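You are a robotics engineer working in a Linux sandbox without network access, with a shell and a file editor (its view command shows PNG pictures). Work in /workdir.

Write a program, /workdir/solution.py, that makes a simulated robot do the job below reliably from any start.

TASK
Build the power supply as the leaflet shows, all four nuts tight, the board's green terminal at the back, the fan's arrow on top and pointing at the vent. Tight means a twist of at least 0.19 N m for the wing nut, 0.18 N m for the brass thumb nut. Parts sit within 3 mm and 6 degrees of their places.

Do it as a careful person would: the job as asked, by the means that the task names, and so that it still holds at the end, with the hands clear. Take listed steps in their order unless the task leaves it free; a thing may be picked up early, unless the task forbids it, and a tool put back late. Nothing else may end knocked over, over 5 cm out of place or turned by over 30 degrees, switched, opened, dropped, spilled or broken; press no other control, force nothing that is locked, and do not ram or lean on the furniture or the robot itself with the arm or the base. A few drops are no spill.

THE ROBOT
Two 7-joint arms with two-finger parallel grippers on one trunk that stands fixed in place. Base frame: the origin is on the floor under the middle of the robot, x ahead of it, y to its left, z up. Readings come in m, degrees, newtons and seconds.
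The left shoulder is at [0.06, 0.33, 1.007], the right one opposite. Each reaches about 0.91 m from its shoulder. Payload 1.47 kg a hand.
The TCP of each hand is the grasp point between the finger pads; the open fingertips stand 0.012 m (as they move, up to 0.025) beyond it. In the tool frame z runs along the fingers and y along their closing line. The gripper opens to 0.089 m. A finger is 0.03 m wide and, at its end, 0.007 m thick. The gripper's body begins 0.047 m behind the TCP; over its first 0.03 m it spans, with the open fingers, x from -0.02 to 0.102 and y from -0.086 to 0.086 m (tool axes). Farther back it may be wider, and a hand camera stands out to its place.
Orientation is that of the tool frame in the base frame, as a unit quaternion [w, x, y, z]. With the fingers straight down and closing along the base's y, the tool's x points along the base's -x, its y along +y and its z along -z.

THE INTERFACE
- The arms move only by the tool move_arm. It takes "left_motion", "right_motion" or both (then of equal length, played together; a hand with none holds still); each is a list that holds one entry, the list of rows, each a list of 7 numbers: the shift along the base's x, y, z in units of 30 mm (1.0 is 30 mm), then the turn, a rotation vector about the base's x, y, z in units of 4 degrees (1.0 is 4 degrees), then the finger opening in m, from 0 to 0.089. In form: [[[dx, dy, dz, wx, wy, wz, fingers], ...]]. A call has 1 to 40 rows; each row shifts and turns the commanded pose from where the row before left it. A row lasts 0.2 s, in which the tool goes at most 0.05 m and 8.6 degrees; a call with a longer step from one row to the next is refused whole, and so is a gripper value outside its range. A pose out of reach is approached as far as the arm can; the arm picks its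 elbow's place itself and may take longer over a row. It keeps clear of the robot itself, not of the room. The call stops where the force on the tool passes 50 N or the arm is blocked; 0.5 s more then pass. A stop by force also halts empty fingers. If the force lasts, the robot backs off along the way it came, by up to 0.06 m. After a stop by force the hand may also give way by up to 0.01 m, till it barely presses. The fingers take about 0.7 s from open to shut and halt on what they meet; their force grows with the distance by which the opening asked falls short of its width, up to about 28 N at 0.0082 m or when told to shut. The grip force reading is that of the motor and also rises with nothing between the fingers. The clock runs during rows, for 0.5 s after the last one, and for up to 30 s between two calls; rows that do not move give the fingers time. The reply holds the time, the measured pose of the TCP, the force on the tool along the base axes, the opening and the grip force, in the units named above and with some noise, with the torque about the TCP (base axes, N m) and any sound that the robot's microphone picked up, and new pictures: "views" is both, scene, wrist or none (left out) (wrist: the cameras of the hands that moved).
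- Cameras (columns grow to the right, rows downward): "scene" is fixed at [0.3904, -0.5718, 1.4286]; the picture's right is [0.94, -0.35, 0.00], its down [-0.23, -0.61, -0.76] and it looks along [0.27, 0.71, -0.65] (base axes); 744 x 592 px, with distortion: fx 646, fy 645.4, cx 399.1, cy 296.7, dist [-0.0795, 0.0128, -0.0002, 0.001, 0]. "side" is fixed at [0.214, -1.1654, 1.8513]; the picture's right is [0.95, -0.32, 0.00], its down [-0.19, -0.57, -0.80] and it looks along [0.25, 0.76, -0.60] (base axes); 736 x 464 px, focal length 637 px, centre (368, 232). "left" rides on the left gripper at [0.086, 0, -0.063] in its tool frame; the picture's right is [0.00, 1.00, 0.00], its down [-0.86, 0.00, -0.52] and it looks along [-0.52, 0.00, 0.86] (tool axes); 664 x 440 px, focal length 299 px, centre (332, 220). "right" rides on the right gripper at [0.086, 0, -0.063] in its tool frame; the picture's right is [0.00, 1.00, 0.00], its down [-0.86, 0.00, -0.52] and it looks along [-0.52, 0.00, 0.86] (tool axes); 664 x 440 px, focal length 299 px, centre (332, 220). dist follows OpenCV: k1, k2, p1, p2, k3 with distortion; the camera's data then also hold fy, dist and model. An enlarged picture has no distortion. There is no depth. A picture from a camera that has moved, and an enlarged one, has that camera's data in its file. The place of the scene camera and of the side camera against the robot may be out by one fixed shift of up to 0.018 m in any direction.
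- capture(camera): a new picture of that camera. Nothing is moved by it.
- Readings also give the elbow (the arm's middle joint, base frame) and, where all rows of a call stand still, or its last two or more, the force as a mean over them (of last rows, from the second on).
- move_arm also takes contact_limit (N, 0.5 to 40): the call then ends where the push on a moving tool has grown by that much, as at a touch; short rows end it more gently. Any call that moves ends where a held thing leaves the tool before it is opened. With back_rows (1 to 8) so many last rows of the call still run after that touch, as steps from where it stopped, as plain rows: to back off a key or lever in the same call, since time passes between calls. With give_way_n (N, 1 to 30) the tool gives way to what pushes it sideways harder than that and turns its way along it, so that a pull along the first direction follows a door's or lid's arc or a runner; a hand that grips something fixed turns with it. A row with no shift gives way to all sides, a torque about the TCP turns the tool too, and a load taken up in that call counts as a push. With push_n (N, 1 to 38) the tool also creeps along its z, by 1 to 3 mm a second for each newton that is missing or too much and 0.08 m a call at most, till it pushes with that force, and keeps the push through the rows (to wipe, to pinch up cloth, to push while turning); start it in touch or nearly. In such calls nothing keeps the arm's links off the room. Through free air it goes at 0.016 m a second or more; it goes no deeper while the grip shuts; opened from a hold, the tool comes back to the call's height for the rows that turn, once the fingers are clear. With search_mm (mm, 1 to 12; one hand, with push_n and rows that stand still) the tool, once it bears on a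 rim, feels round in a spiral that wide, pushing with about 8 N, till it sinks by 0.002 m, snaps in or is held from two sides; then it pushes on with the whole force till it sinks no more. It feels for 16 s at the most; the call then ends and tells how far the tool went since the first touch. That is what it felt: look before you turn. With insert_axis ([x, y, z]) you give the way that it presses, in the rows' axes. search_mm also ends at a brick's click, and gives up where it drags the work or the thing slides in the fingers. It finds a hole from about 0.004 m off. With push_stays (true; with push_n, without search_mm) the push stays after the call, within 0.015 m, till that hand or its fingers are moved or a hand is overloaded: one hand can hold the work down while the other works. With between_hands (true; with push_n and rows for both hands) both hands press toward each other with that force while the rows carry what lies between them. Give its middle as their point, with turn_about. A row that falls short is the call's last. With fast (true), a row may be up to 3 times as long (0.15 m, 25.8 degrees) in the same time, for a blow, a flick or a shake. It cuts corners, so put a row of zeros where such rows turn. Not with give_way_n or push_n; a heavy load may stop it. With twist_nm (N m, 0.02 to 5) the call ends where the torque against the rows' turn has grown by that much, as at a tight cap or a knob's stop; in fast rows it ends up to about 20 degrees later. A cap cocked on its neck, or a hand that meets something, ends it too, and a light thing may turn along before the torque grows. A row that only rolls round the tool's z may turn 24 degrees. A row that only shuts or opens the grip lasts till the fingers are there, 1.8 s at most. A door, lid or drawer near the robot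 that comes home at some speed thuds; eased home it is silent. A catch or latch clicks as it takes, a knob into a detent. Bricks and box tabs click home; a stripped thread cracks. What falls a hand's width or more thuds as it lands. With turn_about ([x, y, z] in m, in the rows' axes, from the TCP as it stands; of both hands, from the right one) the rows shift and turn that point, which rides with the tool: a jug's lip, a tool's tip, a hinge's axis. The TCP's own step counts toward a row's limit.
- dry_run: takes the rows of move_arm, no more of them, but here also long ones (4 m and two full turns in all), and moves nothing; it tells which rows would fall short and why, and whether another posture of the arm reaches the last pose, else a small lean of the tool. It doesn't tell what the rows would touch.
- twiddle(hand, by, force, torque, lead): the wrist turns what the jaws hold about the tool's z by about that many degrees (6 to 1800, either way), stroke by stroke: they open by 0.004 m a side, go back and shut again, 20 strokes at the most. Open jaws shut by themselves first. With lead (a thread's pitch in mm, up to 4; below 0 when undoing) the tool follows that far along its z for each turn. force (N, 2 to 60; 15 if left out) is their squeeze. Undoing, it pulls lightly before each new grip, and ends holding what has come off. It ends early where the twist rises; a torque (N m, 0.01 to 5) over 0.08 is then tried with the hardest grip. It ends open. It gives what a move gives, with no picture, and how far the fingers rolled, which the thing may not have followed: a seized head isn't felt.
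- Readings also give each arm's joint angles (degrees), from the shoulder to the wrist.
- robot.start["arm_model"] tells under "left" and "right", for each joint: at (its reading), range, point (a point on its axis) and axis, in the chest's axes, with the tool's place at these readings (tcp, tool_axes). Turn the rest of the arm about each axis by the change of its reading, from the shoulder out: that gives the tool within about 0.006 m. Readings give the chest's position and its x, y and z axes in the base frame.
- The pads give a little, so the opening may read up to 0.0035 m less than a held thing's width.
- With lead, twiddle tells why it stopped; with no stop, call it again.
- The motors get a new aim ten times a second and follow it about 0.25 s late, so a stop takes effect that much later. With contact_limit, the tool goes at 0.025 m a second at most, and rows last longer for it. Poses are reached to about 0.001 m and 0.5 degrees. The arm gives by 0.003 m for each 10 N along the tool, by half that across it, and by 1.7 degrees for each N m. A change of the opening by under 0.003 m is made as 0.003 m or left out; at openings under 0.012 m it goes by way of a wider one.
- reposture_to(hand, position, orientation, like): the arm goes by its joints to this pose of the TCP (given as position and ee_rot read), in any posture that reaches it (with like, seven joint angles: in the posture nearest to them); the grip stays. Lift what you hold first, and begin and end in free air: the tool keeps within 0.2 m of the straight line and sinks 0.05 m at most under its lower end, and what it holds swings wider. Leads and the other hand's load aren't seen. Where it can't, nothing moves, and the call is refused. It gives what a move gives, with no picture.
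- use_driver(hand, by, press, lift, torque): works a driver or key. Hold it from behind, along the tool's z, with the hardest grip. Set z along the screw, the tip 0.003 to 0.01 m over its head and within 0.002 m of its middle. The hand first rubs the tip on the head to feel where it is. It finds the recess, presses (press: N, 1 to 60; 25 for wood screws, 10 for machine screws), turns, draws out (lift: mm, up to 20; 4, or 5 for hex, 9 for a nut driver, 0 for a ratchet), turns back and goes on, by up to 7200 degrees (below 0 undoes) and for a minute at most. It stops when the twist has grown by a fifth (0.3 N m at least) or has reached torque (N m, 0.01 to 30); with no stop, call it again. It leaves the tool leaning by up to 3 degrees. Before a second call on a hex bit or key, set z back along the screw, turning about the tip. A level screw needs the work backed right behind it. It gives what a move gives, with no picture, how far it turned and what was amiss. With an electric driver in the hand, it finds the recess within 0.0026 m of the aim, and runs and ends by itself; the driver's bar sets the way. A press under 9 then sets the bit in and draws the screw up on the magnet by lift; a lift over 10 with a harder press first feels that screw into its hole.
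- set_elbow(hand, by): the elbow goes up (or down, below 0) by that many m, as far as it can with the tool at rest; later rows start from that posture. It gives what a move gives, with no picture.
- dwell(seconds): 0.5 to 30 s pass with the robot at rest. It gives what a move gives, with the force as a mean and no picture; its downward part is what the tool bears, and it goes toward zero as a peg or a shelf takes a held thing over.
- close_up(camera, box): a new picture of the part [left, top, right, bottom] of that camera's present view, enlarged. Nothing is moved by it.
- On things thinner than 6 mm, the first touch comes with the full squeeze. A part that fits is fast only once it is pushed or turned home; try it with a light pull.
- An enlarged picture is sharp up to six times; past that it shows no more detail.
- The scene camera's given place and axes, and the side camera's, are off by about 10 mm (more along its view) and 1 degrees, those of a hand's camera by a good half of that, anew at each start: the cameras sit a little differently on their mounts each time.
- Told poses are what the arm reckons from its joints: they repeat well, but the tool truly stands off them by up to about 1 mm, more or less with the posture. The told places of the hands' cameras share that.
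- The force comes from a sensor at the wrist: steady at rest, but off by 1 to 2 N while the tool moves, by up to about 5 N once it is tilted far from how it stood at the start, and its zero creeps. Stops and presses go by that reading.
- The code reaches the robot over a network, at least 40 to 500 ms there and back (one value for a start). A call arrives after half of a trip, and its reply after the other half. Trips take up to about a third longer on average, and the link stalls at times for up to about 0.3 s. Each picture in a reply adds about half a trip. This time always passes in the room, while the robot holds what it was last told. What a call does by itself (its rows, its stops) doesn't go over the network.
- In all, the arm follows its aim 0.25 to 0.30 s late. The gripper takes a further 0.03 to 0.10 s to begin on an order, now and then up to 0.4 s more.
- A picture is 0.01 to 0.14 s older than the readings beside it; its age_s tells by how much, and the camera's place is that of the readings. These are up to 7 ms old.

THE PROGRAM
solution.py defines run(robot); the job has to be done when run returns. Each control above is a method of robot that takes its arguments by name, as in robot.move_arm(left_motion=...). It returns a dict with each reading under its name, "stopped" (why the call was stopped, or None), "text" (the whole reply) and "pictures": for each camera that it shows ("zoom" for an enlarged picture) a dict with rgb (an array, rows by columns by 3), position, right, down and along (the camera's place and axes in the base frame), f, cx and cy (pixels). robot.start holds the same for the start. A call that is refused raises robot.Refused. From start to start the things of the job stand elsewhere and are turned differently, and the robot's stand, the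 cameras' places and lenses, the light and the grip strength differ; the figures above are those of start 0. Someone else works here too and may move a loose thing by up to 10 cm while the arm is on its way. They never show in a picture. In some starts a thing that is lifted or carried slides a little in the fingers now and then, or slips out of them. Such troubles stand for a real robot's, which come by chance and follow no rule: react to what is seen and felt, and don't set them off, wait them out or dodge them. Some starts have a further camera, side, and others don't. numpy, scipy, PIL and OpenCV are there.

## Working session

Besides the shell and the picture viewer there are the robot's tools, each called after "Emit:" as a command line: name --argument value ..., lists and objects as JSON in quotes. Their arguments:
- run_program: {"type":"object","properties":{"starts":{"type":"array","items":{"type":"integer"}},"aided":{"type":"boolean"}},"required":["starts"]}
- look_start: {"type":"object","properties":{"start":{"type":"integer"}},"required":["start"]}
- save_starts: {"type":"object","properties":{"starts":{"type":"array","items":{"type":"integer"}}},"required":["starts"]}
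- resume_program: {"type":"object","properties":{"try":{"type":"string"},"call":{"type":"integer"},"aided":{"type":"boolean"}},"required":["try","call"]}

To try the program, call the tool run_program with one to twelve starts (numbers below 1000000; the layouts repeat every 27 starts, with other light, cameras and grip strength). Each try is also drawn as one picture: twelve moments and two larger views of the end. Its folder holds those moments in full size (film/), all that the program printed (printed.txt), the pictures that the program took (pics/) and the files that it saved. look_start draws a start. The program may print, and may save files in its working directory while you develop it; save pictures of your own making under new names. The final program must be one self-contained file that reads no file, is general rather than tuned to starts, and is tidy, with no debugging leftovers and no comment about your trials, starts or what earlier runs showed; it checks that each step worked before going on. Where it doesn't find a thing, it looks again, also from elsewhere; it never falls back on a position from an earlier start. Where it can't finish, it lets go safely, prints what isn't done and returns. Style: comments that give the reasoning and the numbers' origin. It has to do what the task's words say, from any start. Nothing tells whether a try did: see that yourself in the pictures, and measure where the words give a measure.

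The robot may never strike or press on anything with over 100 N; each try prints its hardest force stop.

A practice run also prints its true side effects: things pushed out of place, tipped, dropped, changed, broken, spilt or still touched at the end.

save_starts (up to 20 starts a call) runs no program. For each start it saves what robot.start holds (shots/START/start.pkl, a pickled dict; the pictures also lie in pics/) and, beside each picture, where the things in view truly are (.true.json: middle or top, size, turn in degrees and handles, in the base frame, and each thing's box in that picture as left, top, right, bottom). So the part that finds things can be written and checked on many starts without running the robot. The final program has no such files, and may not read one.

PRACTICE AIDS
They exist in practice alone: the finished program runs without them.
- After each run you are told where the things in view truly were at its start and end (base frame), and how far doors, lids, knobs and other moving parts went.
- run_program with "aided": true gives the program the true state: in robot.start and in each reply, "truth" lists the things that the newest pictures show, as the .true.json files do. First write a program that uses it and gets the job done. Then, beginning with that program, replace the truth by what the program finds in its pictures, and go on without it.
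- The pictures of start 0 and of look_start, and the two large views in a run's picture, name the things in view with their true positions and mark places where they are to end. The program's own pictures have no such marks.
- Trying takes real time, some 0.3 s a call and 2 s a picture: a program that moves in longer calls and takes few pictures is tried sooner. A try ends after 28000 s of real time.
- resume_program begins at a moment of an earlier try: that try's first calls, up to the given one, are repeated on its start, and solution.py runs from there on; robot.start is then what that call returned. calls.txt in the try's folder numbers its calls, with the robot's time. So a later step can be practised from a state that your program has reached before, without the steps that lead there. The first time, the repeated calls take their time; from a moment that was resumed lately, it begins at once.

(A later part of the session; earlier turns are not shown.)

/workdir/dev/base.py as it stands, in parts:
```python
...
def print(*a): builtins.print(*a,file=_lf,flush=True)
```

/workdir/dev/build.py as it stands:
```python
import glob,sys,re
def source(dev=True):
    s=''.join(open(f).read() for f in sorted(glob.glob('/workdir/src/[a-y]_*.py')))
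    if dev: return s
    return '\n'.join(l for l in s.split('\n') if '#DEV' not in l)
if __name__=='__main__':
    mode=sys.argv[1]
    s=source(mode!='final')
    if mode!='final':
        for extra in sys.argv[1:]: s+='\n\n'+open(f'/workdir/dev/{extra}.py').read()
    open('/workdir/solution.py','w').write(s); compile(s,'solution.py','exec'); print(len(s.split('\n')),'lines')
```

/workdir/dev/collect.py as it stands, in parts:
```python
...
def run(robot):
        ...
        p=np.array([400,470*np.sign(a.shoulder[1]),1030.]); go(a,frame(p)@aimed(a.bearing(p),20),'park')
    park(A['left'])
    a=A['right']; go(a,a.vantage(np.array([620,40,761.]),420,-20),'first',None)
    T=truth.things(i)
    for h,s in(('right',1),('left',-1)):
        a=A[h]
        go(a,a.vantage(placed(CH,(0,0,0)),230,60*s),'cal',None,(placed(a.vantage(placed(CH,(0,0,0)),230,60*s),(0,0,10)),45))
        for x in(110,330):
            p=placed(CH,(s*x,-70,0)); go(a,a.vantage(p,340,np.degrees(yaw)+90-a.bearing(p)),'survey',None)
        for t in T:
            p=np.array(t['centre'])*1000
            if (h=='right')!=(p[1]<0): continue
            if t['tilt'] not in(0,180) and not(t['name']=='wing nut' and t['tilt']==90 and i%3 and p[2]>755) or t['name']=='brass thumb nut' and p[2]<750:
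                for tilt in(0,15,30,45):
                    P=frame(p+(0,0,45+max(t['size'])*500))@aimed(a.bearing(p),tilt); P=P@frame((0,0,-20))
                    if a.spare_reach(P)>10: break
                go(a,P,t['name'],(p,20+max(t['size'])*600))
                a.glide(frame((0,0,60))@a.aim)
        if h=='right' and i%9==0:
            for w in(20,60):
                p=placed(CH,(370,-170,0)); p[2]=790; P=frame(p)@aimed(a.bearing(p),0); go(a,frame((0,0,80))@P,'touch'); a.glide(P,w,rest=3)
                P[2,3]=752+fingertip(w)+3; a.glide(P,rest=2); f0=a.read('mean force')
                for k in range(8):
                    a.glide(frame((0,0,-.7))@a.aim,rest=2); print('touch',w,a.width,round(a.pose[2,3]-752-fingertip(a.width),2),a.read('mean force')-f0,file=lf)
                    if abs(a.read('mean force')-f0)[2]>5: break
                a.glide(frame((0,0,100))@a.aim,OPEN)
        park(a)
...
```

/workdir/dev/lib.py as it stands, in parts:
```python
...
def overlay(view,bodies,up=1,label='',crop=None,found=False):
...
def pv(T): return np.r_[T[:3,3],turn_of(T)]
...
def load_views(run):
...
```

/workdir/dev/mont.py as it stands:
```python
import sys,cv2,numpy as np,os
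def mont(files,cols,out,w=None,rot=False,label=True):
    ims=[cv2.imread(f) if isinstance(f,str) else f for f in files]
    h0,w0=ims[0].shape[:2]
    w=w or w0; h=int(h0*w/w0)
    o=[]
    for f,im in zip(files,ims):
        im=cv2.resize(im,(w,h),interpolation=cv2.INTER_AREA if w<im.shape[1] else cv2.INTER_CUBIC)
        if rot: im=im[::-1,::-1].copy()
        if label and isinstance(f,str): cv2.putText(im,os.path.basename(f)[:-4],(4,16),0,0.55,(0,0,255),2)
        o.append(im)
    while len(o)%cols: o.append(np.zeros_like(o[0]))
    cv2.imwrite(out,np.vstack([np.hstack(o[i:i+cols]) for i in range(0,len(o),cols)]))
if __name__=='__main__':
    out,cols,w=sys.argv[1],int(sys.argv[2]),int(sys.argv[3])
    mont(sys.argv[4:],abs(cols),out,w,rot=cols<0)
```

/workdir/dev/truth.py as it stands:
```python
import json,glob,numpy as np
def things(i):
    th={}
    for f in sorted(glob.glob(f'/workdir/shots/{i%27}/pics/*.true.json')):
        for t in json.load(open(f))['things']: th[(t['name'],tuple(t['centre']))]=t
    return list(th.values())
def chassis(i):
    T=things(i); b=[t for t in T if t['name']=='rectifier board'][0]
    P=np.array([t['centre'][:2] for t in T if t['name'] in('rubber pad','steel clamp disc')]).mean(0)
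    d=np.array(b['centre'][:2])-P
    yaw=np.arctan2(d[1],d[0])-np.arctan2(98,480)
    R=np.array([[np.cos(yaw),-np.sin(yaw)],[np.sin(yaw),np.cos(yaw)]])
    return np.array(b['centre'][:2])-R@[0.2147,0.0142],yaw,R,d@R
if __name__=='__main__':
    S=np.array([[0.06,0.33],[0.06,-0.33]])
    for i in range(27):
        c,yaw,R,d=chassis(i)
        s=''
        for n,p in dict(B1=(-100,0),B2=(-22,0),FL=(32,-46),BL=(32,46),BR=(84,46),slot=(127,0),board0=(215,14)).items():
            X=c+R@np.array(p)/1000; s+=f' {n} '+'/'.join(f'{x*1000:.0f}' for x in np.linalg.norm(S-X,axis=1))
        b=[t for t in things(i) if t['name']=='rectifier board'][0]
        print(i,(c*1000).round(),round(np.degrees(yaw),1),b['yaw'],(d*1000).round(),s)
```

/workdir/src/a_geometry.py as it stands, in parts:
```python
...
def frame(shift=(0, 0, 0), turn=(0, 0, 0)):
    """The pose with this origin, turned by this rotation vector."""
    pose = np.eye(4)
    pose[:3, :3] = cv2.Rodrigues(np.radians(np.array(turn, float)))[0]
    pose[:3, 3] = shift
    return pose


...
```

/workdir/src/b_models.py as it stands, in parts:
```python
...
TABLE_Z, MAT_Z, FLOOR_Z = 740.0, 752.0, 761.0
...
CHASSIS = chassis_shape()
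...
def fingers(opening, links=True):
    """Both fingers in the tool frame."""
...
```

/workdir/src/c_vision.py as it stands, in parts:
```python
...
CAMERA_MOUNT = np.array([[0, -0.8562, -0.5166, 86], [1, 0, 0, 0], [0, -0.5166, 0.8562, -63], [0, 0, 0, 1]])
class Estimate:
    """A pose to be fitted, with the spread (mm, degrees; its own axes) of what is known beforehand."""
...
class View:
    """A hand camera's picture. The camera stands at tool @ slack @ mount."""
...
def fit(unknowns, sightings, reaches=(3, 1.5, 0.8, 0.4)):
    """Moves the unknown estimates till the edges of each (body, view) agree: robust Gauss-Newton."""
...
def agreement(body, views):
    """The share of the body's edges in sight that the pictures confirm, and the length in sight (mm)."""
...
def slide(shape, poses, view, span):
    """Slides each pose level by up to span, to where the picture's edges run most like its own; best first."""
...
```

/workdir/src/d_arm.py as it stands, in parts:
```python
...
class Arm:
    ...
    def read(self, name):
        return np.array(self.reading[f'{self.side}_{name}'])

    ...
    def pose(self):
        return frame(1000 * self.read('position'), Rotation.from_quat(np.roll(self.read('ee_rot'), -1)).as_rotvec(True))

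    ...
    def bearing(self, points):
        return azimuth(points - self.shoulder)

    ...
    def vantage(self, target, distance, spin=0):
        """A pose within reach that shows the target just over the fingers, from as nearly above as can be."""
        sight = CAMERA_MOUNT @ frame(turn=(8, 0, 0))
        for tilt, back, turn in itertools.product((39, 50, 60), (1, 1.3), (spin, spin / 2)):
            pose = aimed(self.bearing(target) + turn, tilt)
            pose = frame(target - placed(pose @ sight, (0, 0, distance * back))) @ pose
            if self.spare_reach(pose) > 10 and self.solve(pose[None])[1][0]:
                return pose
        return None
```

View /tmp/m.png

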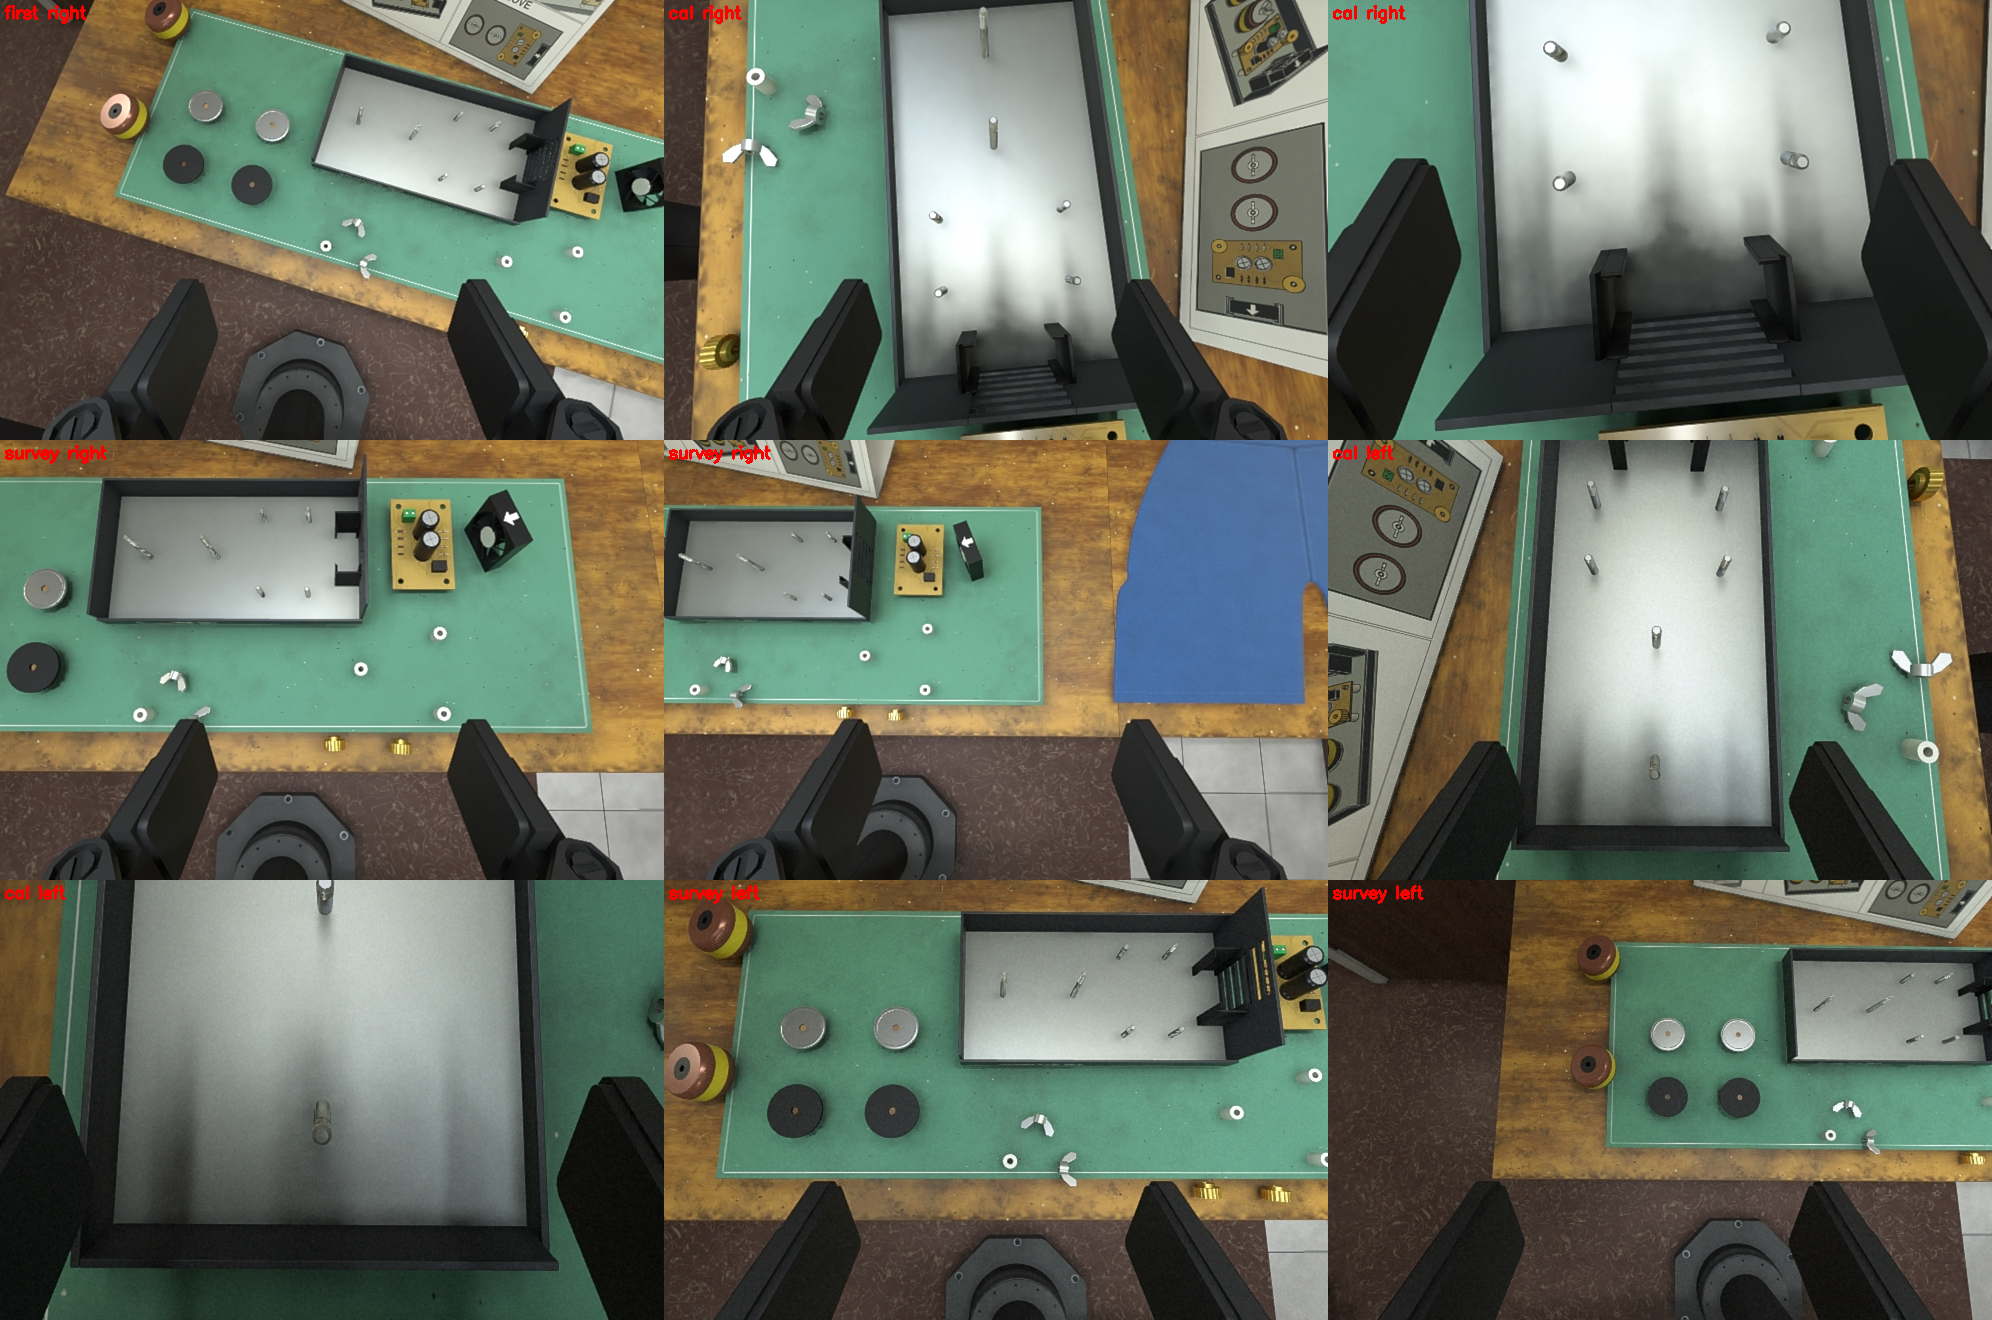

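```bash
cd /workdir; cat > /tmp/v.py <<'E'
import sys; sys.path.insert(0,'/workdir/dev')
from lib import *
import truth
V,m=load_views('011_start1'); V0,m=load_views('011_start0')
mont([overlay(v,[],label=v.tag+' '+v.hand) for v in V+V0 if v.tag not in('first','cal','survey')][:8],4,'/tmp/m.png',480)
S=np.array([[60,330],[60,-330]])
for i in range(27):
    c,yaw,R,d=truth.chassis(i); s=''
    for p in ((-100,0),(-22,0),(32,-46),(84,46),(127,0)):
        D=norm(S-(c*1000+R@p),axis=1); s+=' %s%3.0f'%('LR'[D.argmin()],D.min())
    o=[f"{t['name'].split()[-2][:2] if 'nut' in t['name'] else t['name'].split()[-1][:2]}{t['tilt']}" for t in truth.things(i) if t['tilt']!=0]
    print(i,s,' '.join(o))
E
python /tmp/v.py
```

```text
0  L667 L693 L674 R767 R709 tr19 fa14 wi90 wi90
1  L714 R694 R629 R698 R642 tr16 tr16 wi90 wi90 th90 th90
2  L627 L664 R620 R687 R631 tr18 wi90 wi90
3  L666 L684 L659 L764 R726 tr20 fa90 wi76 wi90
4  L659 L681 L659 L765 L744 tr16 wi70 wi90
5  L677 L699 L676 L782 R760 wi76 wi80
6  L593 L609 L582 L687 L664 tr20 sp90 wi90 wi90
7  L544 L561 L537 L642 L620 sp90 wi90 wi90 th90
8  L673 L703 R643 R705 R647 tr22 sp180 wi90 wi90
9  L622 L656 R619 R682 R624 tr17 wi95
10  L590 L618 L602 L708 R656 tr19 tr16 fa90 wi90 wi90 th51
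11  L658 L680 R622 R671 R611 wi90
12  L556 L576 L554 L659 L640 sp180 wi90 wi90
13  L624 L645 L622 L727 L706 sp90 wi90
14  L601 L623 L602 L707 L688 tr19 wi90 wi90
15  L569 L587 L562 L667 L646 wi73 wi90 th51
16  L563 L586 L567 L673 L655 sp90 wi94 wi90
17  L625 L654 L638 L744 R729 wi90 wi90 th90
18  L738 R729 R665 R735 R680 tr16 wi90
19  L638 L668 L654 R757 R700 sp180 wi90 wi90 th90
20  R627 R586 R520 R586 R530 tr16 sp90 wi73 wi90 th50
21  L581 L613 L602 L707 L696 tr16 sp180 wi90 wi90
22  L604 L635 L623 L729 L716 wi90 wi90
23  L669 R636 R568 R620 R561 tr19 tr19 fa90 wi90 wi90
24  L727 L749 R697 R754 R694 wi90
25  L708 R683 R616 R677 R619 wi90 wi118
26  L683 R678 R608 R656 R595 tr22 fa19 wi120 wi90
```

View /tmp/m.png

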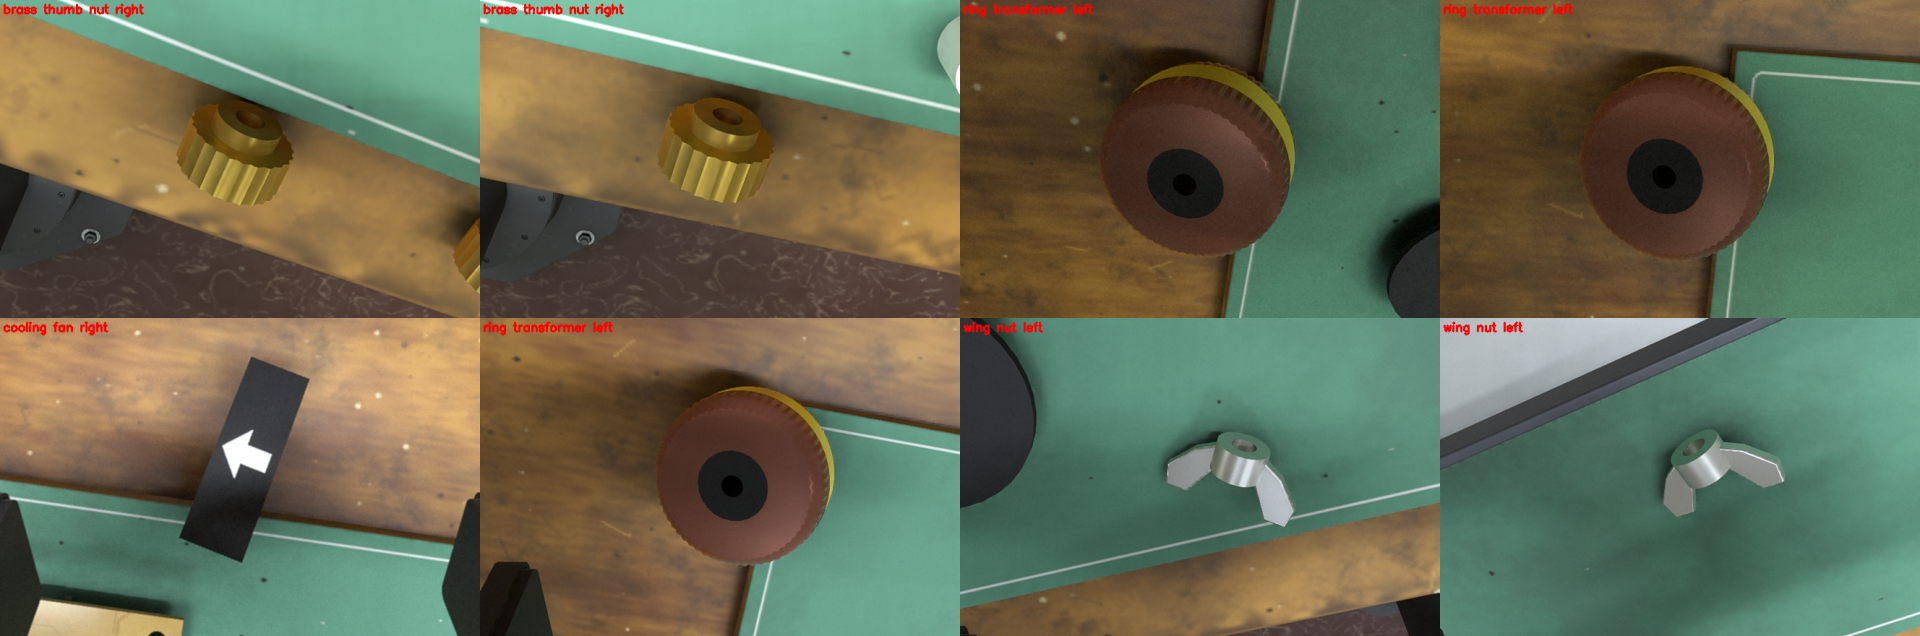

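```bash
cd /workdir; cat > src/e_bench.py <<'E'
E
cat > /tmp/c.py <<'E'
import sys; sys.path.insert(0,'/workdir/dev')
from lib import *
import truth
run=sys.argv[1]; i=int(run.split('start')[1])
V,m=load_views(run)
c,yaw,_,_=truth.chassis(i)
t0=time.process_time()
res=[]
for x in(620,740):
  for y in range(-240,361,120):
    res+=slide(CHASSIS,[frame((x,y,FLOOR_Z),(0,0,a)) for a in range(-114,-65,4)],V[0],85)[:1]
res.sort(key=lambda r:-r[0])
print('time',time.process_time()-t0)
for s,p in res[:4]: print(round(s,2),pv(p))
ch=Estimate(res[0][1],(30,30,1),(.1,.1,10),CHASSIS)
fit([ch],[(ch,V[0])],(12,6,3)); print(pv(ch.pose),agreement(ch,V[:1]),c*1000,np.degrees(yaw))
for h in('right','left'):
    vs=[v for v in V if v.hand==h and v.tag in('first','cal','survey')]
    cal=[v for v in vs if v.tag=='cal']
    own=View(dict(rgb=cal[1].rgb,f=cal[1].f,cx=cal[1].centre[0]+.5,cy=cal[1].centre[1]+.5),np.eye(4),Estimate(np.eye(4),.1,.05),m[h],[])
    own0=View(dict(rgb=cal[0].rgb,f=cal[0].f,cx=cal[0].centre[0]+.5,cy=cal[0].centre[1]+.5),np.eye(4),own.slack,m[h],[])
    F=Estimate(np.eye(4),.1,.1,fingers(round(cal[0].width),False))
    fit([m[h]],[(F,own0)],(8,5,3,1.5,.8)); print(h,'fingers only',pv(inv(CAMERA_MOUNT)@m[h].pose),agreement(F,[own0]))
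    fit([m[h],ch],[(F,own0)]+[(ch,v) for v in vs],(8,4,2)); print(h,'joint',pv(inv(CAMERA_MOUNT)@m[h].pose),agreement(F,[own0]),agreement(ch,vs))
    sl=list({v.slack:1 for v in vs})
    m2=Estimate(m[h].pose,6,.6)
    fit([m[h],ch]+sl,[(F,own0),(F,own)]+[(ch,v) for v in vs],(1.5,.8,.4)); print(h,'fine',pv(inv(CAMERA_MOUNT)@m[h].pose),agreement(F,[own0]),agreement(ch,vs),pv(ch.pose))
    for s in sl: print('    ',pv(s.pose))
    keep=m[h].pose.copy(); fit([m[h],ch]+sl,[(ch,v) for v in vs],(1.5,.8,.4,.4)); print(h,'nofing',pv(inv(CAMERA_MOUNT)@m[h].pose),agreement(F,[own0]),agreement(ch,vs),pv(ch.pose)); m[h].pose=keep
    fit([ch]+sl,[(ch,v) for v in vs],(1.5,.8,.4))
    ims=globals().get('ims',[])+[overlay(own0,[F],2),overlay(own,[F],2)]
mont(ims,2,'/tmp/m.png',900)
pickle.dump(({h:m[h].pose for h in m},ch.pose),open(f'/tmp/cal{i}.pkl','wb'))
print('time',time.process_time()-t0)
E
python /tmp/c.py 011_start0; python /tmp/c.py 011_start1
```

```text
time 2.51628763
0.7 [714.73  67.95 761.     0.     0.   -90.  ]
0.69 [712.07  72.   761.     0.     0.   -90.  ]
0.64 [706.44  71.14 761.     0.     0.   -90.  ]
0.59 [701.55  60.83 761.     0.     0.   -86.  ]
[712.73  71.69 756.27   0.28  -0.12 -88.53] (np.float64(0.7896703291407899), np.float64(2299.5492110742994)) [710.42  68.08] -88.02764845383729
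right fingers only [-1.42  3.04 -5.69  0.04  0.46  0.03] (np.float64(0.7208421668423066), np.float64(251.07257106647384))
right joint [-2.    3.8  -6.37  0.22  0.53 -0.2 ] (np.float64(0.6244697186531428), np.float64(257.0403503334378)) (np.float64(0.6912695112364016), np.float64(9747.396176760216))
right fine [-1.96  3.07 -5.72  0.03  0.67 -0.06] (np.float64(0.7212421871977247), np.float64(251.01460767166773)) (np.float64(0.7705470857564122), np.float64(9768.060523830136)) [710.39  67.72 761.3    0.23  -0.13 -88.31]
     [ 0.77  0.37  0.3   0.05 -0.08  0.03]
     [-0.71 -0.71  0.61 -0.02  0.03 -0.03]
     [-0.1   0.2  -0.29  0.05  0.04  0.01]
     [ 0.36 -0.57 -0.23 -0.07  0.02 -0.04]
right nofing [-2.47  2.34 -5.13  0.01  0.65 -0.19] (np.float64(0.42922126909846287), np.float64(249.01188079762903)) (np.float64(0.7704389600725479), np.float64(9791.38672396806)) [710.35  68.57 760.76   0.21  -0.12 -88.18]
left fingers only [ -4.2    3.21 -19.48   0.47   1.76   4.36] (np.float64(0.21541648338326772), np.float64(301.32928100301996))
left joint [ -2.94   3.51 -19.06   0.75   1.57   5.12] (np.float64(0.21120549844838898), np.float64(292.6885313121544)) (np.float64(0.08076550814819548), np.float64(7328.48959292988))
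left fine [ -5.32   0.85 -17.27  -0.29   1.99   3.74] (np.float64(0.1953560631303529), np.float64(292.0982865222155)) (np.float64(0.09384196490807574), np.float64(7343.688683476446)) [708.07  73.97 764.09   0.15   0.07 -89.25]
     [ 0.03  1.03 -0.23 -0.    0.07 -0.11]
     [ 0.71  0.32  1.71 -0.03  0.05 -0.11]
     [-0.52 -0.32 -0.3  -0.04 -0.13  0.25]
left nofing [  5.4   -2.3  -13.82  -1.41   0.92   2.85] (np.float64(0.017891632839299357), np.float64(276.36669200115244)) (np.float64(0.11085123370313973), np.float64(7367.294261639163)) [703.21  75.91 760.59   0.06   0.01 -89.52]
time 5.180194269999999
time 2.474162292
0.74 [704.07 -77.9  761.    -0.    -0.   -94.  ]
0.7 [698.17 -74.78 761.    -0.    -0.   -94.  ]
0.67 [702.81 -80.2  761.    -0.    -0.   -94.  ]
0.61 [697.08 -81.17 761.    -0.    -0.   -94.  ]
[701.11 -79.6  759.36   0.37  -0.31 -93.6 ] (np.float64(0.8719344244646066), np.float64(2337.9562512879893)) [697.33 -80.84] -93.33902565042943
right fingers only [-0.33  2.47 -2.01 -0.07  0.02 -0.03] (np.float64(0.8051625349432943), np.float64(239.5902880266532))
right joint [-0.22  2.6  -2.15 -0.09 -0.02 -0.08] (np.float64(0.7956760506006957), np.float64(239.27816583208542)) (np.float64(0.8209334910672417), np.float64(9812.40775903816))
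right fine [-0.52  2.39 -2.   -0.14  0.07 -0.11] (np.float64(0.8049745961358737), np.float64(239.54162839961003)) (np.float64(0.8350452167735506), np.float64(9834.765223588858)) [697.49 -80.18 760.57   0.15  -0.15 -93.48]
     [ 0.61  0.25  0.08  0.05 -0.14  0.03]
     [-0.57 -0.37  0.03 -0.    0.09 -0.08]
     [-0.44  0.03  0.21 -0.    0.03 -0.01]
     [ 0.41 -0.5  -0.43  0.04  0.03 -0.03]
right nofing [-1.07  2.07 -2.43 -0.16  0.06 -0.26] (np.float64(0.5369647157589208), np.float64(239.39295694436123)) (np.float64(0.8352569979239619), np.float64(9838.032812144244)) [697.24 -79.52 760.92   0.13  -0.15 -93.36]
left fingers only [ 1.79 11.93 -6.89  0.7   0.24  0.97] (np.float64(0.33756741190016776), np.float64(323.38059792542526))
left joint [-0.57  6.09  2.64  0.73  1.25  0.55] (np.float64(0.46102665940891735), np.float64(257.3670100305661)) (np.float64(0.376084327980903), np.float64(6996.396680878018))
left fine [-0.71  0.48 11.07 -0.17  1.14  0.24] (np.float64(0.5713410551868162), np.float64(199.0487908861933)) (np.float64(0.5862948966606335), np.float64(7110.134031870758)) [694.02 -82.35 762.96   0.4   -0.17 -93.77]
     [-1.93  1.74 -1.19  0.09  0.19  0.05]
     [-0.04 -1.48 -1.21  0.17 -0.07 -0.12]
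     [ 1.26  3.72  2.49 -0.29 -0.13 -0.01]
left nofing [ 4.51  2.86 12.67 -0.33  0.56 -0.8 ] (np.float64(0.03955241167330376), np.float64(232.19988914319228)) (np.float64(0.6590082432909056), np.float64(7094.520295737862)) [693.59 -80.22 761.19   0.09   0.   -92.9 ]
time 5.126395097
```

View /tmp/m.png

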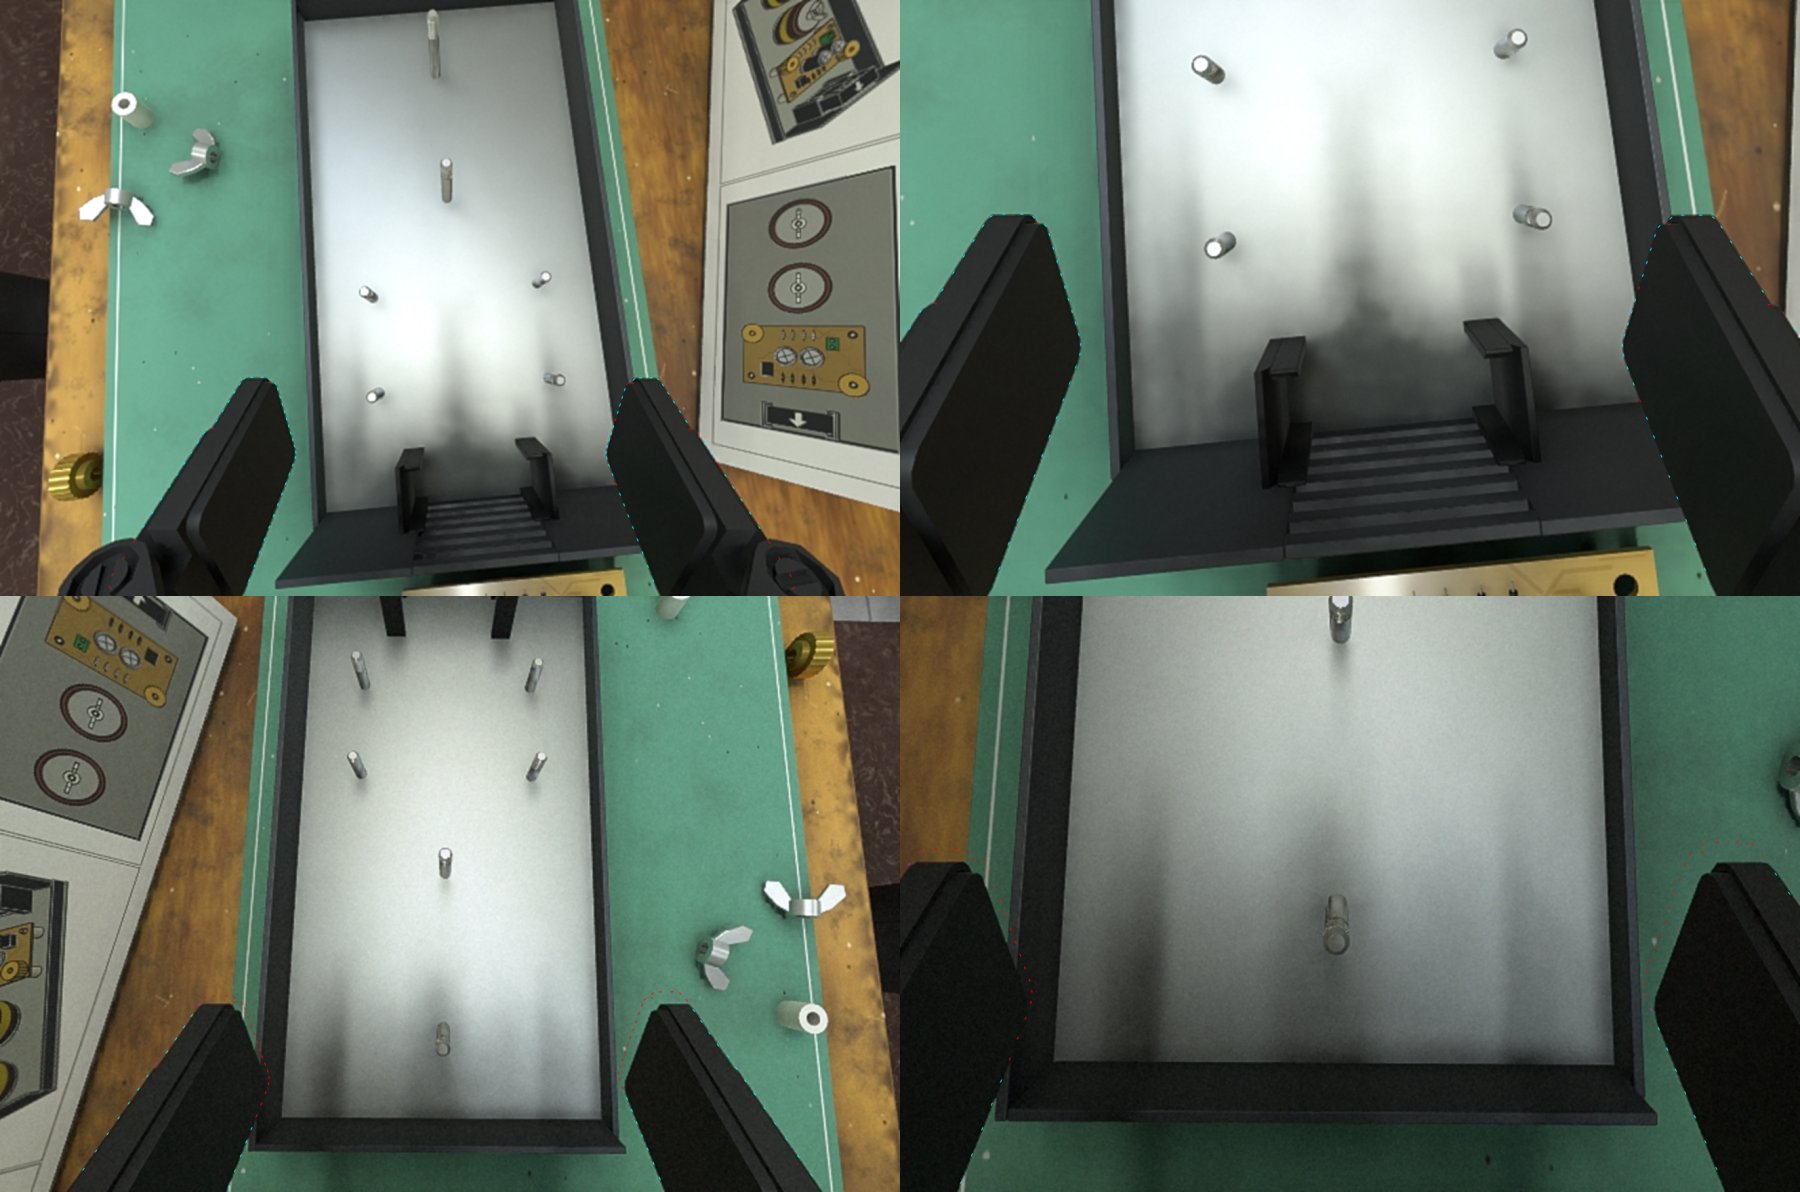

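```bash
cd /workdir; python - <<'E'
import re
s=open('src/d_arm.py').read()
s=s.replace("for tilt, back, turn in itertools.product((39, 50, 60), (1, 1.3), (spin, spin / 2)):","for back, tilt, turn in itertools.product((1, 1.3), (39, 30, 50, 20, 60), (spin, spin / 2)):")
open('src/d_arm.py','w').write(s)
s=open('dev/collect.py').read()
s=s.replace("""np.degrees(yaw)+90-a.bearing(p)),'survey',None)
""","""np.degrees(yaw)+90-a.bearing(p)),'survey',None)
            tiles=[]
            for cx,cy in itertools.product((111,332,553),(73,220,367)):
                if cy==367 and cx!=332: continue
                pic=robot.close_up(camera=h,box=[cx-111,cy-73,cx+111,cy+73])['pictures']['zoom']
                tiles.append(dict(f=pic['f'],c=(pic['cx'],pic['cy']),png=cv2.imencode('.png',pic['rgb'])[1]))
            log[-1]['tiles']=tiles
""")
s=s.replace("if h=='right' and i%9==0:","if h=='right' and i in(84,94):")
s=s.replace("if t['tilt'] not in(0,180) and not(t['name']=='wing nut' and t['tilt']==90 and i%3 and p[2]>755) or t['name']=='brass thumb nut' and p[2]<750:","if t['tilt'] not in(0,180) and t['name']!='ring transformer' and not(t['name']=='wing nut' and t['tilt']==90 and p[2]>755):")
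open('dev/collect.py','w').write(s)
E
rm src/e_bench.py; python dev/build.py collect
```

```text
623 lines
```

Emit:
run_program --starts '[84,94,101,91,107,88]' --aided true

```text
start 84: the program ran to its end; ended at 88 s after 77 calls; force stops 0; side effects: none; picture: runs/012_start84/film.png
truly, at the start (base frame, m): rubber pad middle [0.586, 0.326, 0.764], turned -90.0 degrees; ring transformer middle [0.806, 0.313, 0.768], turned -46.0 degrees; steel clamp disc middle [0.676, 0.325, 0.764], turned -90.0 degrees; rubber pad middle [0.586, 0.426, 0.764], turned -90.0 degrees; ring transformer middle [0.795, 0.52, 0.765], turned -93.0 degrees; steel clamp disc middle [0.676, 0.425, 0.764], turned -90.0 degrees; nylon spacer middle [0.567, 0.212, 0.759], turned 127.0 degrees; nylon spacer middle [0.554, -0.062, 0.759], turned 48.0 degrees; nylon spacer middle [0.519, -0.069, 0.759], turned 9.0 degrees; nylon spacer middle [0.502, -0.134, 0.747], turned -177.0 degrees; rectifier board middle [0.729, -0.105, 0.78], turned -90.0 degrees; cooling fan middle [0.867, -0.195, 0.75], turned -101.0 degrees; wing nut middle [0.503, 0.193, 0.749], turned -176.0 degrees; wing nut middle [0.602, 0.168, 0.759], turned 83.0 degrees; brass thumb nut middle [0.539, 0.087, 0.759], turned 126.0 degrees; brass thumb nut middle [0.601, 0.067, 0.759], turned 8.0 degrees
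truly, at the end (base frame, m): rubber pad middle [0.586, 0.326, 0.764], turned -90.0 degrees; ring transformer middle [0.806, 0.313, 0.768], turned -46.0 degrees; steel clamp disc middle [0.676, 0.325, 0.764], turned -90.0 degrees; rubber pad middle [0.586, 0.426, 0.764], turned -90.0 degrees; ring transformer middle [0.795, 0.521, 0.765], turned -93.0 degrees; steel clamp disc middle [0.676, 0.425, 0.764], turned -90.0 degrees; nylon spacer middle [0.567, 0.212, 0.759], turned 127.0 degrees; nylon spacer middle [0.554, -0.062, 0.759], turned 48.0 degrees; nylon spacer middle [0.519, -0.069, 0.759], turned 9.0 degrees; nylon spacer middle [0.502, -0.134, 0.747], turned -177.0 degrees; rectifier board middle [0.729, -0.105, 0.78], turned -90.0 degrees; cooling fan middle [0.867, -0.195, 0.75], turned -101.0 degrees; wing nut middle [0.503, 0.195, 0.749], turned -169.0 degrees; wing nut middle [0.602, 0.17, 0.759], turned 83.0 degrees; brass thumb nut middle [0.539, 0.087, 0.759], turned 126.0 degrees; brass thumb nut middle [0.601, 0.067, 0.759], turned 8.0 degrees

start 94: the program ran to its end; ended at 70 s after 74 calls; force stops 0; side effects: none; picture: runs/012_start94/film.png
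truly, at the start (base frame, m): rubber pad middle [0.529, 0.444, 0.764], turned -75.0 degrees; ring transformer middle [0.708, 0.491, 0.768], turned -75.0 degrees; steel clamp disc middle [0.616, 0.467, 0.764], turned -75.0 degrees; rubber pad middle [0.503, 0.541, 0.764], turned -75.0 degrees; ring transformer middle [0.672, 0.612, 0.768], turned 67.0 degrees; steel clamp disc middle [0.591, 0.564, 0.764], turned -75.0 degrees; nylon spacer middle [0.702, -0.176, 0.746], turned 7.0 degrees; nylon spacer middle [0.543, 0.148, 0.759], turned -173.0 degrees; nylon spacer middle [0.82, -0.124, 0.747], turned -133.0 degrees; nylon spacer middle [0.504, 0.208, 0.747], turned -71.0 degrees; rectifier board middle [0.778, 0.065, 0.78], turned -75.0 degrees; cooling fan middle [0.872, -0.027, 0.782], turned -162.0 degrees; wing nut middle [0.493, 0.344, 0.759], turned -161.0 degrees; wing nut middle [0.559, 0.287, 0.761], turned 15.0 degrees; brass thumb nut middle [0.603, 0.132, 0.759], turned 154.0 degrees; brass thumb nut middle [0.654, 0.071, 0.759], turned -167.0 degrees
truly, at the end (base frame, m): rubber pad middle [0.529, 0.444, 0.764], turned -75.0 degrees; ring transformer middle [0.708, 0.491, 0.768], turned -75.0 degrees; steel clamp disc middle [0.616, 0.467, 0.764], turned -75.0 degrees; rubber pad middle [0.503, 0.541, 0.764], turned -75.0 degrees; ring transformer middle [0.672, 0.612, 0.768], turned 67.0 degrees; steel clamp disc middle [0.591, 0.564, 0.764], turned -75.0 degrees; nylon spacer middle [0.702, -0.176, 0.746], turned 7.0 degrees; nylon spacer middle [0.543, 0.148, 0.759], turned -173.0 degrees; nylon spacer middle [0.82, -0.124, 0.747], turned -133.0 degrees; nylon spacer middle [0.504, 0.208, 0.747], turned -71.0 degrees; rectifier board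 middle [0.778, 0.065, 0.78], turned -75.0 degrees; cooling fan middle [0.872, -0.027, 0.782], turned -162.0 degrees; wing nut middle [0.495, 0.345, 0.759], turned -161.0 degrees; wing nut middle [0.559, 0.287, 0.761], turned 15.0 degrees; brass thumb nut middle [0.603, 0.132, 0.759], turned 154.0 degrees; brass thumb nut middle [0.654, 0.071, 0.759], turned -167.0 degrees

start 101: the program ran to its end; ended at 70 s after 56 calls; force stops 0; side effects: none; picture: runs/012_start101/film.png
truly, at the start (base frame, m): rubber pad middle [0.533, 0.059, 0.764], turned -102.0 degrees; ring transformer middle [0.756, 0.085, 0.768], turned 25.0 degrees; steel clamp disc middle [0.621, 0.04, 0.764], turned -102.0 degrees; rubber pad middle [0.554, 0.157, 0.764], turned -102.0 degrees; ring transformer middle [0.721, 0.225, 0.764], turned -64.0 degrees; steel clamp disc middle [0.642, 0.138, 0.764], turned -102.0 degrees; nylon spacer middle [0.45, -0.124, 0.759], turned -174.0 degrees; nylon spacer middle [0.5, -0.464, 0.759], turned -64.0 degrees; nylon spacer middle [0.372, -0.549, 0.746], turned -15.0 degrees; nylon spacer middle [0.576, -0.459, 0.759], turned 36.0 degrees; rectifier board middle [0.585, -0.392, 0.78], turned -102.0 degrees; cooling fan middle [0.587, -0.53, 0.782], turned -75.0 degrees; wing nut middle [0.435, -0.032, 0.749], turned 25.0 degrees; wing nut middle [0.463, -0.087, 0.759], turned 145.0 degrees; brass thumb nut middle [0.393, -0.209, 0.751], turned 76.0 degrees; brass thumb nut middle [0.393, -0.317, 0.759], turned 179.0 degrees
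truly, at the end (base frame, m): rubber pad middle [0.533, 0.059, 0.764], turned -102.0 degrees; ring transformer middle [0.756, 0.085, 0.768], turned 25.0 degrees; steel clamp disc middle [0.621, 0.04, 0.764], turned -102.0 degrees; rubber pad middle [0.554, 0.157, 0.764], turned -102.0 degrees; ring transformer middle [0.721, 0.225, 0.764], turned -64.0 degrees; steel clamp disc middle [0.642, 0.138, 0.764], turned -102.0 degrees; nylon spacer middle [0.45, -0.124, 0.759], turned -174.0 degrees; nylon spacer middle [0.5, -0.464, 0.759], turned -64.0 degrees; nylon spacer middle [0.372, -0.549, 0.746], turned -15.0 degrees; nylon spacer middle [0.576, -0.459, 0.759], turned 36.0 degrees; rectifier board middle [0.585, -0.392, 0.78], turned -102.0 degrees; cooling fan middle [0.587, -0.53, 0.782], turned -75.0 degrees; wing nut middle [0.435, -0.032, 0.749], turned 25.0 degrees; wing nut middle [0.463, -0.087, 0.759], turned 145.0 degrees; brass thumb nut middle [0.393, -0.209, 0.751], turned 76.0 degrees; brass thumb nut middle [0.393, -0.317, 0.759], turned 179.0 degrees

start 91: the program ran to its end; ended at 47 s after 56 calls; force stops 0; side effects: none; picture: runs/012_start91/film.png
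truly, at the start (base frame, m): rubber pad middle [0.496, 0.296, 0.764], turned -87.0 degrees; ring transformer middle [0.58, 0.498, 0.765], turned -97.0 degrees; steel clamp disc middle [0.586, 0.301, 0.764], turned -87.0 degrees; rubber pad middle [0.49, 0.395, 0.764], turned -87.0 degrees; ring transformer middle [0.495, 0.498, 0.764], turned 104.0 degrees; steel clamp disc middle [0.58, 0.401, 0.764], turned -87.0 degrees; nylon spacer middle [0.691, -0.224, 0.759], turned 1.0 degrees; nylon spacer middle [0.563, -0.103, 0.759], turned -65.0 degrees; nylon spacer middle [0.507, -0.085, 0.759], turned -49.0 degrees; nylon spacer middle [0.502, -0.24, 0.759], turned -114.0 degrees; rectifier board middle [0.667, -0.125, 0.78], turned -87.0 degrees; cooling fan middle [0.652, -0.358, 0.75], turned 104.0 degrees; wing nut middle [0.432, 0.223, 0.759], turned 39.0 degrees; wing nut middle [0.425, 0.12, 0.747], turned 96.0 degrees; brass thumb nut middle [0.434, 0.012, 0.751], turned -66.0 degrees; brass thumb nut middle [0.493, -0.007, 0.759], turned -46.0 degrees
truly, at the end (base frame, m): rubber pad middle [0.496, 0.296, 0.764], turned -87.0 degrees; ring transformer middle [0.58, 0.498, 0.765], turned -97.0 degrees; steel clamp disc middle [0.586, 0.301, 0.764], turned -87.0 degrees; rubber pad middle [0.49, 0.395, 0.764], turned -87.0 degrees; ring transformer middle [0.495, 0.498, 0.764], turned 104.0 degrees; steel clamp disc middle [0.58, 0.401, 0.764], turned -87.0 degrees; nylon spacer middle [0.691, -0.224, 0.759], turned 1.0 degrees; nylon spacer middle [0.563, -0.103, 0.759], turned -65.0 degrees; nylon spacer middle [0.507, -0.085, 0.759], turned -49.0 degrees; nylon spacer middle [0.502, -0.24, 0.759], turned -114.0 degrees; rectifier board middle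 [0.667, -0.125, 0.78], turned -87.0 degrees; cooling fan middle [0.652, -0.358, 0.75], turned 104.0 degrees; wing nut middle [0.432, 0.223, 0.759], turned 39.0 degrees; wing nut middle [0.425, 0.12, 0.747], turned 96.0 degrees; brass thumb nut middle [0.434, 0.012, 0.751], turned -66.0 degrees; brass thumb nut middle [0.493, -0.007, 0.759], turned -46.0 degrees

start 107: the program ran to its end; ended at 54 s after 53 calls; force stops 0; side effects: none; picture: runs/012_start107/film.png
truly, at the start (base frame, m): rubber pad middle [0.582, 0.19, 0.764], turned -103.0 degrees; ring transformer middle [0.79, 0.341, 0.766], turned -170.0 degrees; steel clamp disc middle [0.669, 0.17, 0.764], turned -103.0 degrees; rubber pad middle [0.603, 0.288, 0.764], turned -103.0 degrees; ring transformer middle [0.815, 0.169, 0.768], turned 170.0 degrees; steel clamp disc middle [0.691, 0.268, 0.764], turned -103.0 degrees; nylon spacer middle [0.576, -0.356, 0.759], turned 141.0 degrees; nylon spacer middle [0.5, -0.124, 0.759], turned 95.0 degrees; nylon spacer middle [0.44, -0.132, 0.759], turned 8.0 degrees; nylon spacer middle [0.659, -0.39, 0.759], turned 153.0 degrees; rectifier board middle [0.629, -0.261, 0.78], turned -103.0 degrees; cooling fan middle [0.72, -0.361, 0.779], turned 99.0 degrees; wing nut middle [0.487, 0.135, 0.751], turned -58.0 degrees; wing nut middle [0.521, 0.055, 0.759], turned -79.0 degrees; brass thumb nut middle [0.464, -0.021, 0.759], turned -177.0 degrees; brass thumb nut middle [0.435, -0.188, 0.759], turned 99.0 degrees
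truly, at the end (base frame, m): rubber pad middle [0.582, 0.19, 0.764], turned -103.0 degrees; ring transformer middle [0.79, 0.341, 0.766], turned -170.0 degrees; steel clamp disc middle [0.669, 0.17, 0.764], turned -103.0 degrees; rubber pad middle [0.603, 0.288, 0.764], turned -103.0 degrees; ring transformer middle [0.815, 0.169, 0.768], turned 170.0 degrees; steel clamp disc middle [0.691, 0.268, 0.764], turned -103.0 degrees; nylon spacer middle [0.576, -0.356, 0.759], turned 141.0 degrees; nylon spacer middle [0.5, -0.124, 0.759], turned 95.0 degrees; nylon spacer middle [0.44, -0.132, 0.759], turned 8.0 degrees; nylon spacer middle [0.659, -0.39, 0.759], turned 153.0 degrees; rectifier board middle [0.629, -0.261, 0.78], turned -103.0 degrees; cooling fan middle [0.72, -0.361, 0.779], turned 99.0 degrees; wing nut middle [0.487, 0.135, 0.751], turned -58.0 degrees; wing nut middle [0.521, 0.055, 0.759], turned -79.0 degrees; brass thumb nut middle [0.464, -0.021, 0.759], turned -177.0 degrees; brass thumb nut middle [0.435, -0.188, 0.759], turned 99.0 degrees

start 88: the program ran to its end; ended at 53 s after 53 calls; force stops 0; side effects: none; picture: runs/012_start88/film.png
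truly, at the start (base frame, m): rubber pad middle [0.447, 0.467, 0.764], turned -75.0 degrees; ring transformer middle [0.626, 0.514, 0.768], turned -75.0 degrees; steel clamp disc middle [0.534, 0.49, 0.764], turned -75.0 degrees; rubber pad middle [0.422, 0.564, 0.764], turned -75.0 degrees; ring transformer middle [0.5, 0.67, 0.768], turned 75.0 degrees; steel clamp disc middle [0.509, 0.587, 0.764], turned -75.0 degrees; nylon spacer middle [0.796, 0.127, 0.746], turned 113.0 degrees; nylon spacer middle [0.723, -0.104, 0.747], turned 0.0 degrees; nylon spacer middle [0.548, -0.039, 0.759], turned 169.0 degrees; nylon spacer middle [0.621, 0.06, 0.759], turned -155.0 degrees; rectifier board middle [0.695, 0.088, 0.78], turned -75.0 degrees; cooling fan middle [0.754, 0.022, 0.782], turned 162.0 degrees; wing nut middle [0.431, 0.379, 0.759], turned -71.0 degrees; wing nut middle [0.487, 0.293, 0.759], turned 3.0 degrees; brass thumb nut middle [0.431, 0.198, 0.752], turned -75.0 degrees; brass thumb nut middle [0.512, 0.122, 0.759], turned 108.0 degrees
truly, at the end (base frame, m): rubber pad middle [0.447, 0.467, 0.764], turned -75.0 degrees; ring transformer middle [0.626, 0.514, 0.768], turned -75.0 degrees; steel clamp disc middle [0.534, 0.49, 0.764], turned -75.0 degrees; rubber pad middle [0.422, 0.564, 0.764], turned -75.0 degrees; ring transformer middle [0.5, 0.67, 0.768], turned 75.0 degrees; steel clamp disc middle [0.509, 0.587, 0.764], turned -75.0 degrees; nylon spacer middle [0.796, 0.127, 0.746], turned 113.0 degrees; nylon spacer middle [0.723, -0.104, 0.747], turned 0.0 degrees; nylon spacer middle [0.548, -0.039, 0.759], turned 169.0 degrees; nylon spacer middle [0.621, 0.06, 0.759], turned -155.0 degrees; rectifier board middle [0.695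, 0.088, 0.78], turned -75.0 degrees; cooling fan middle [0.754, 0.022, 0.782], turned 162.0 degrees; wing nut middle [0.431, 0.379, 0.759], turned -71.0 degrees; wing nut middle [0.487, 0.293, 0.759], turned 3.0 degrees; brass thumb nut middle [0.431, 0.198, 0.752], turned -75.0 degrees; brass thumb nut middle [0.512, 0.122, 0.759], turned 108.0 degrees
```

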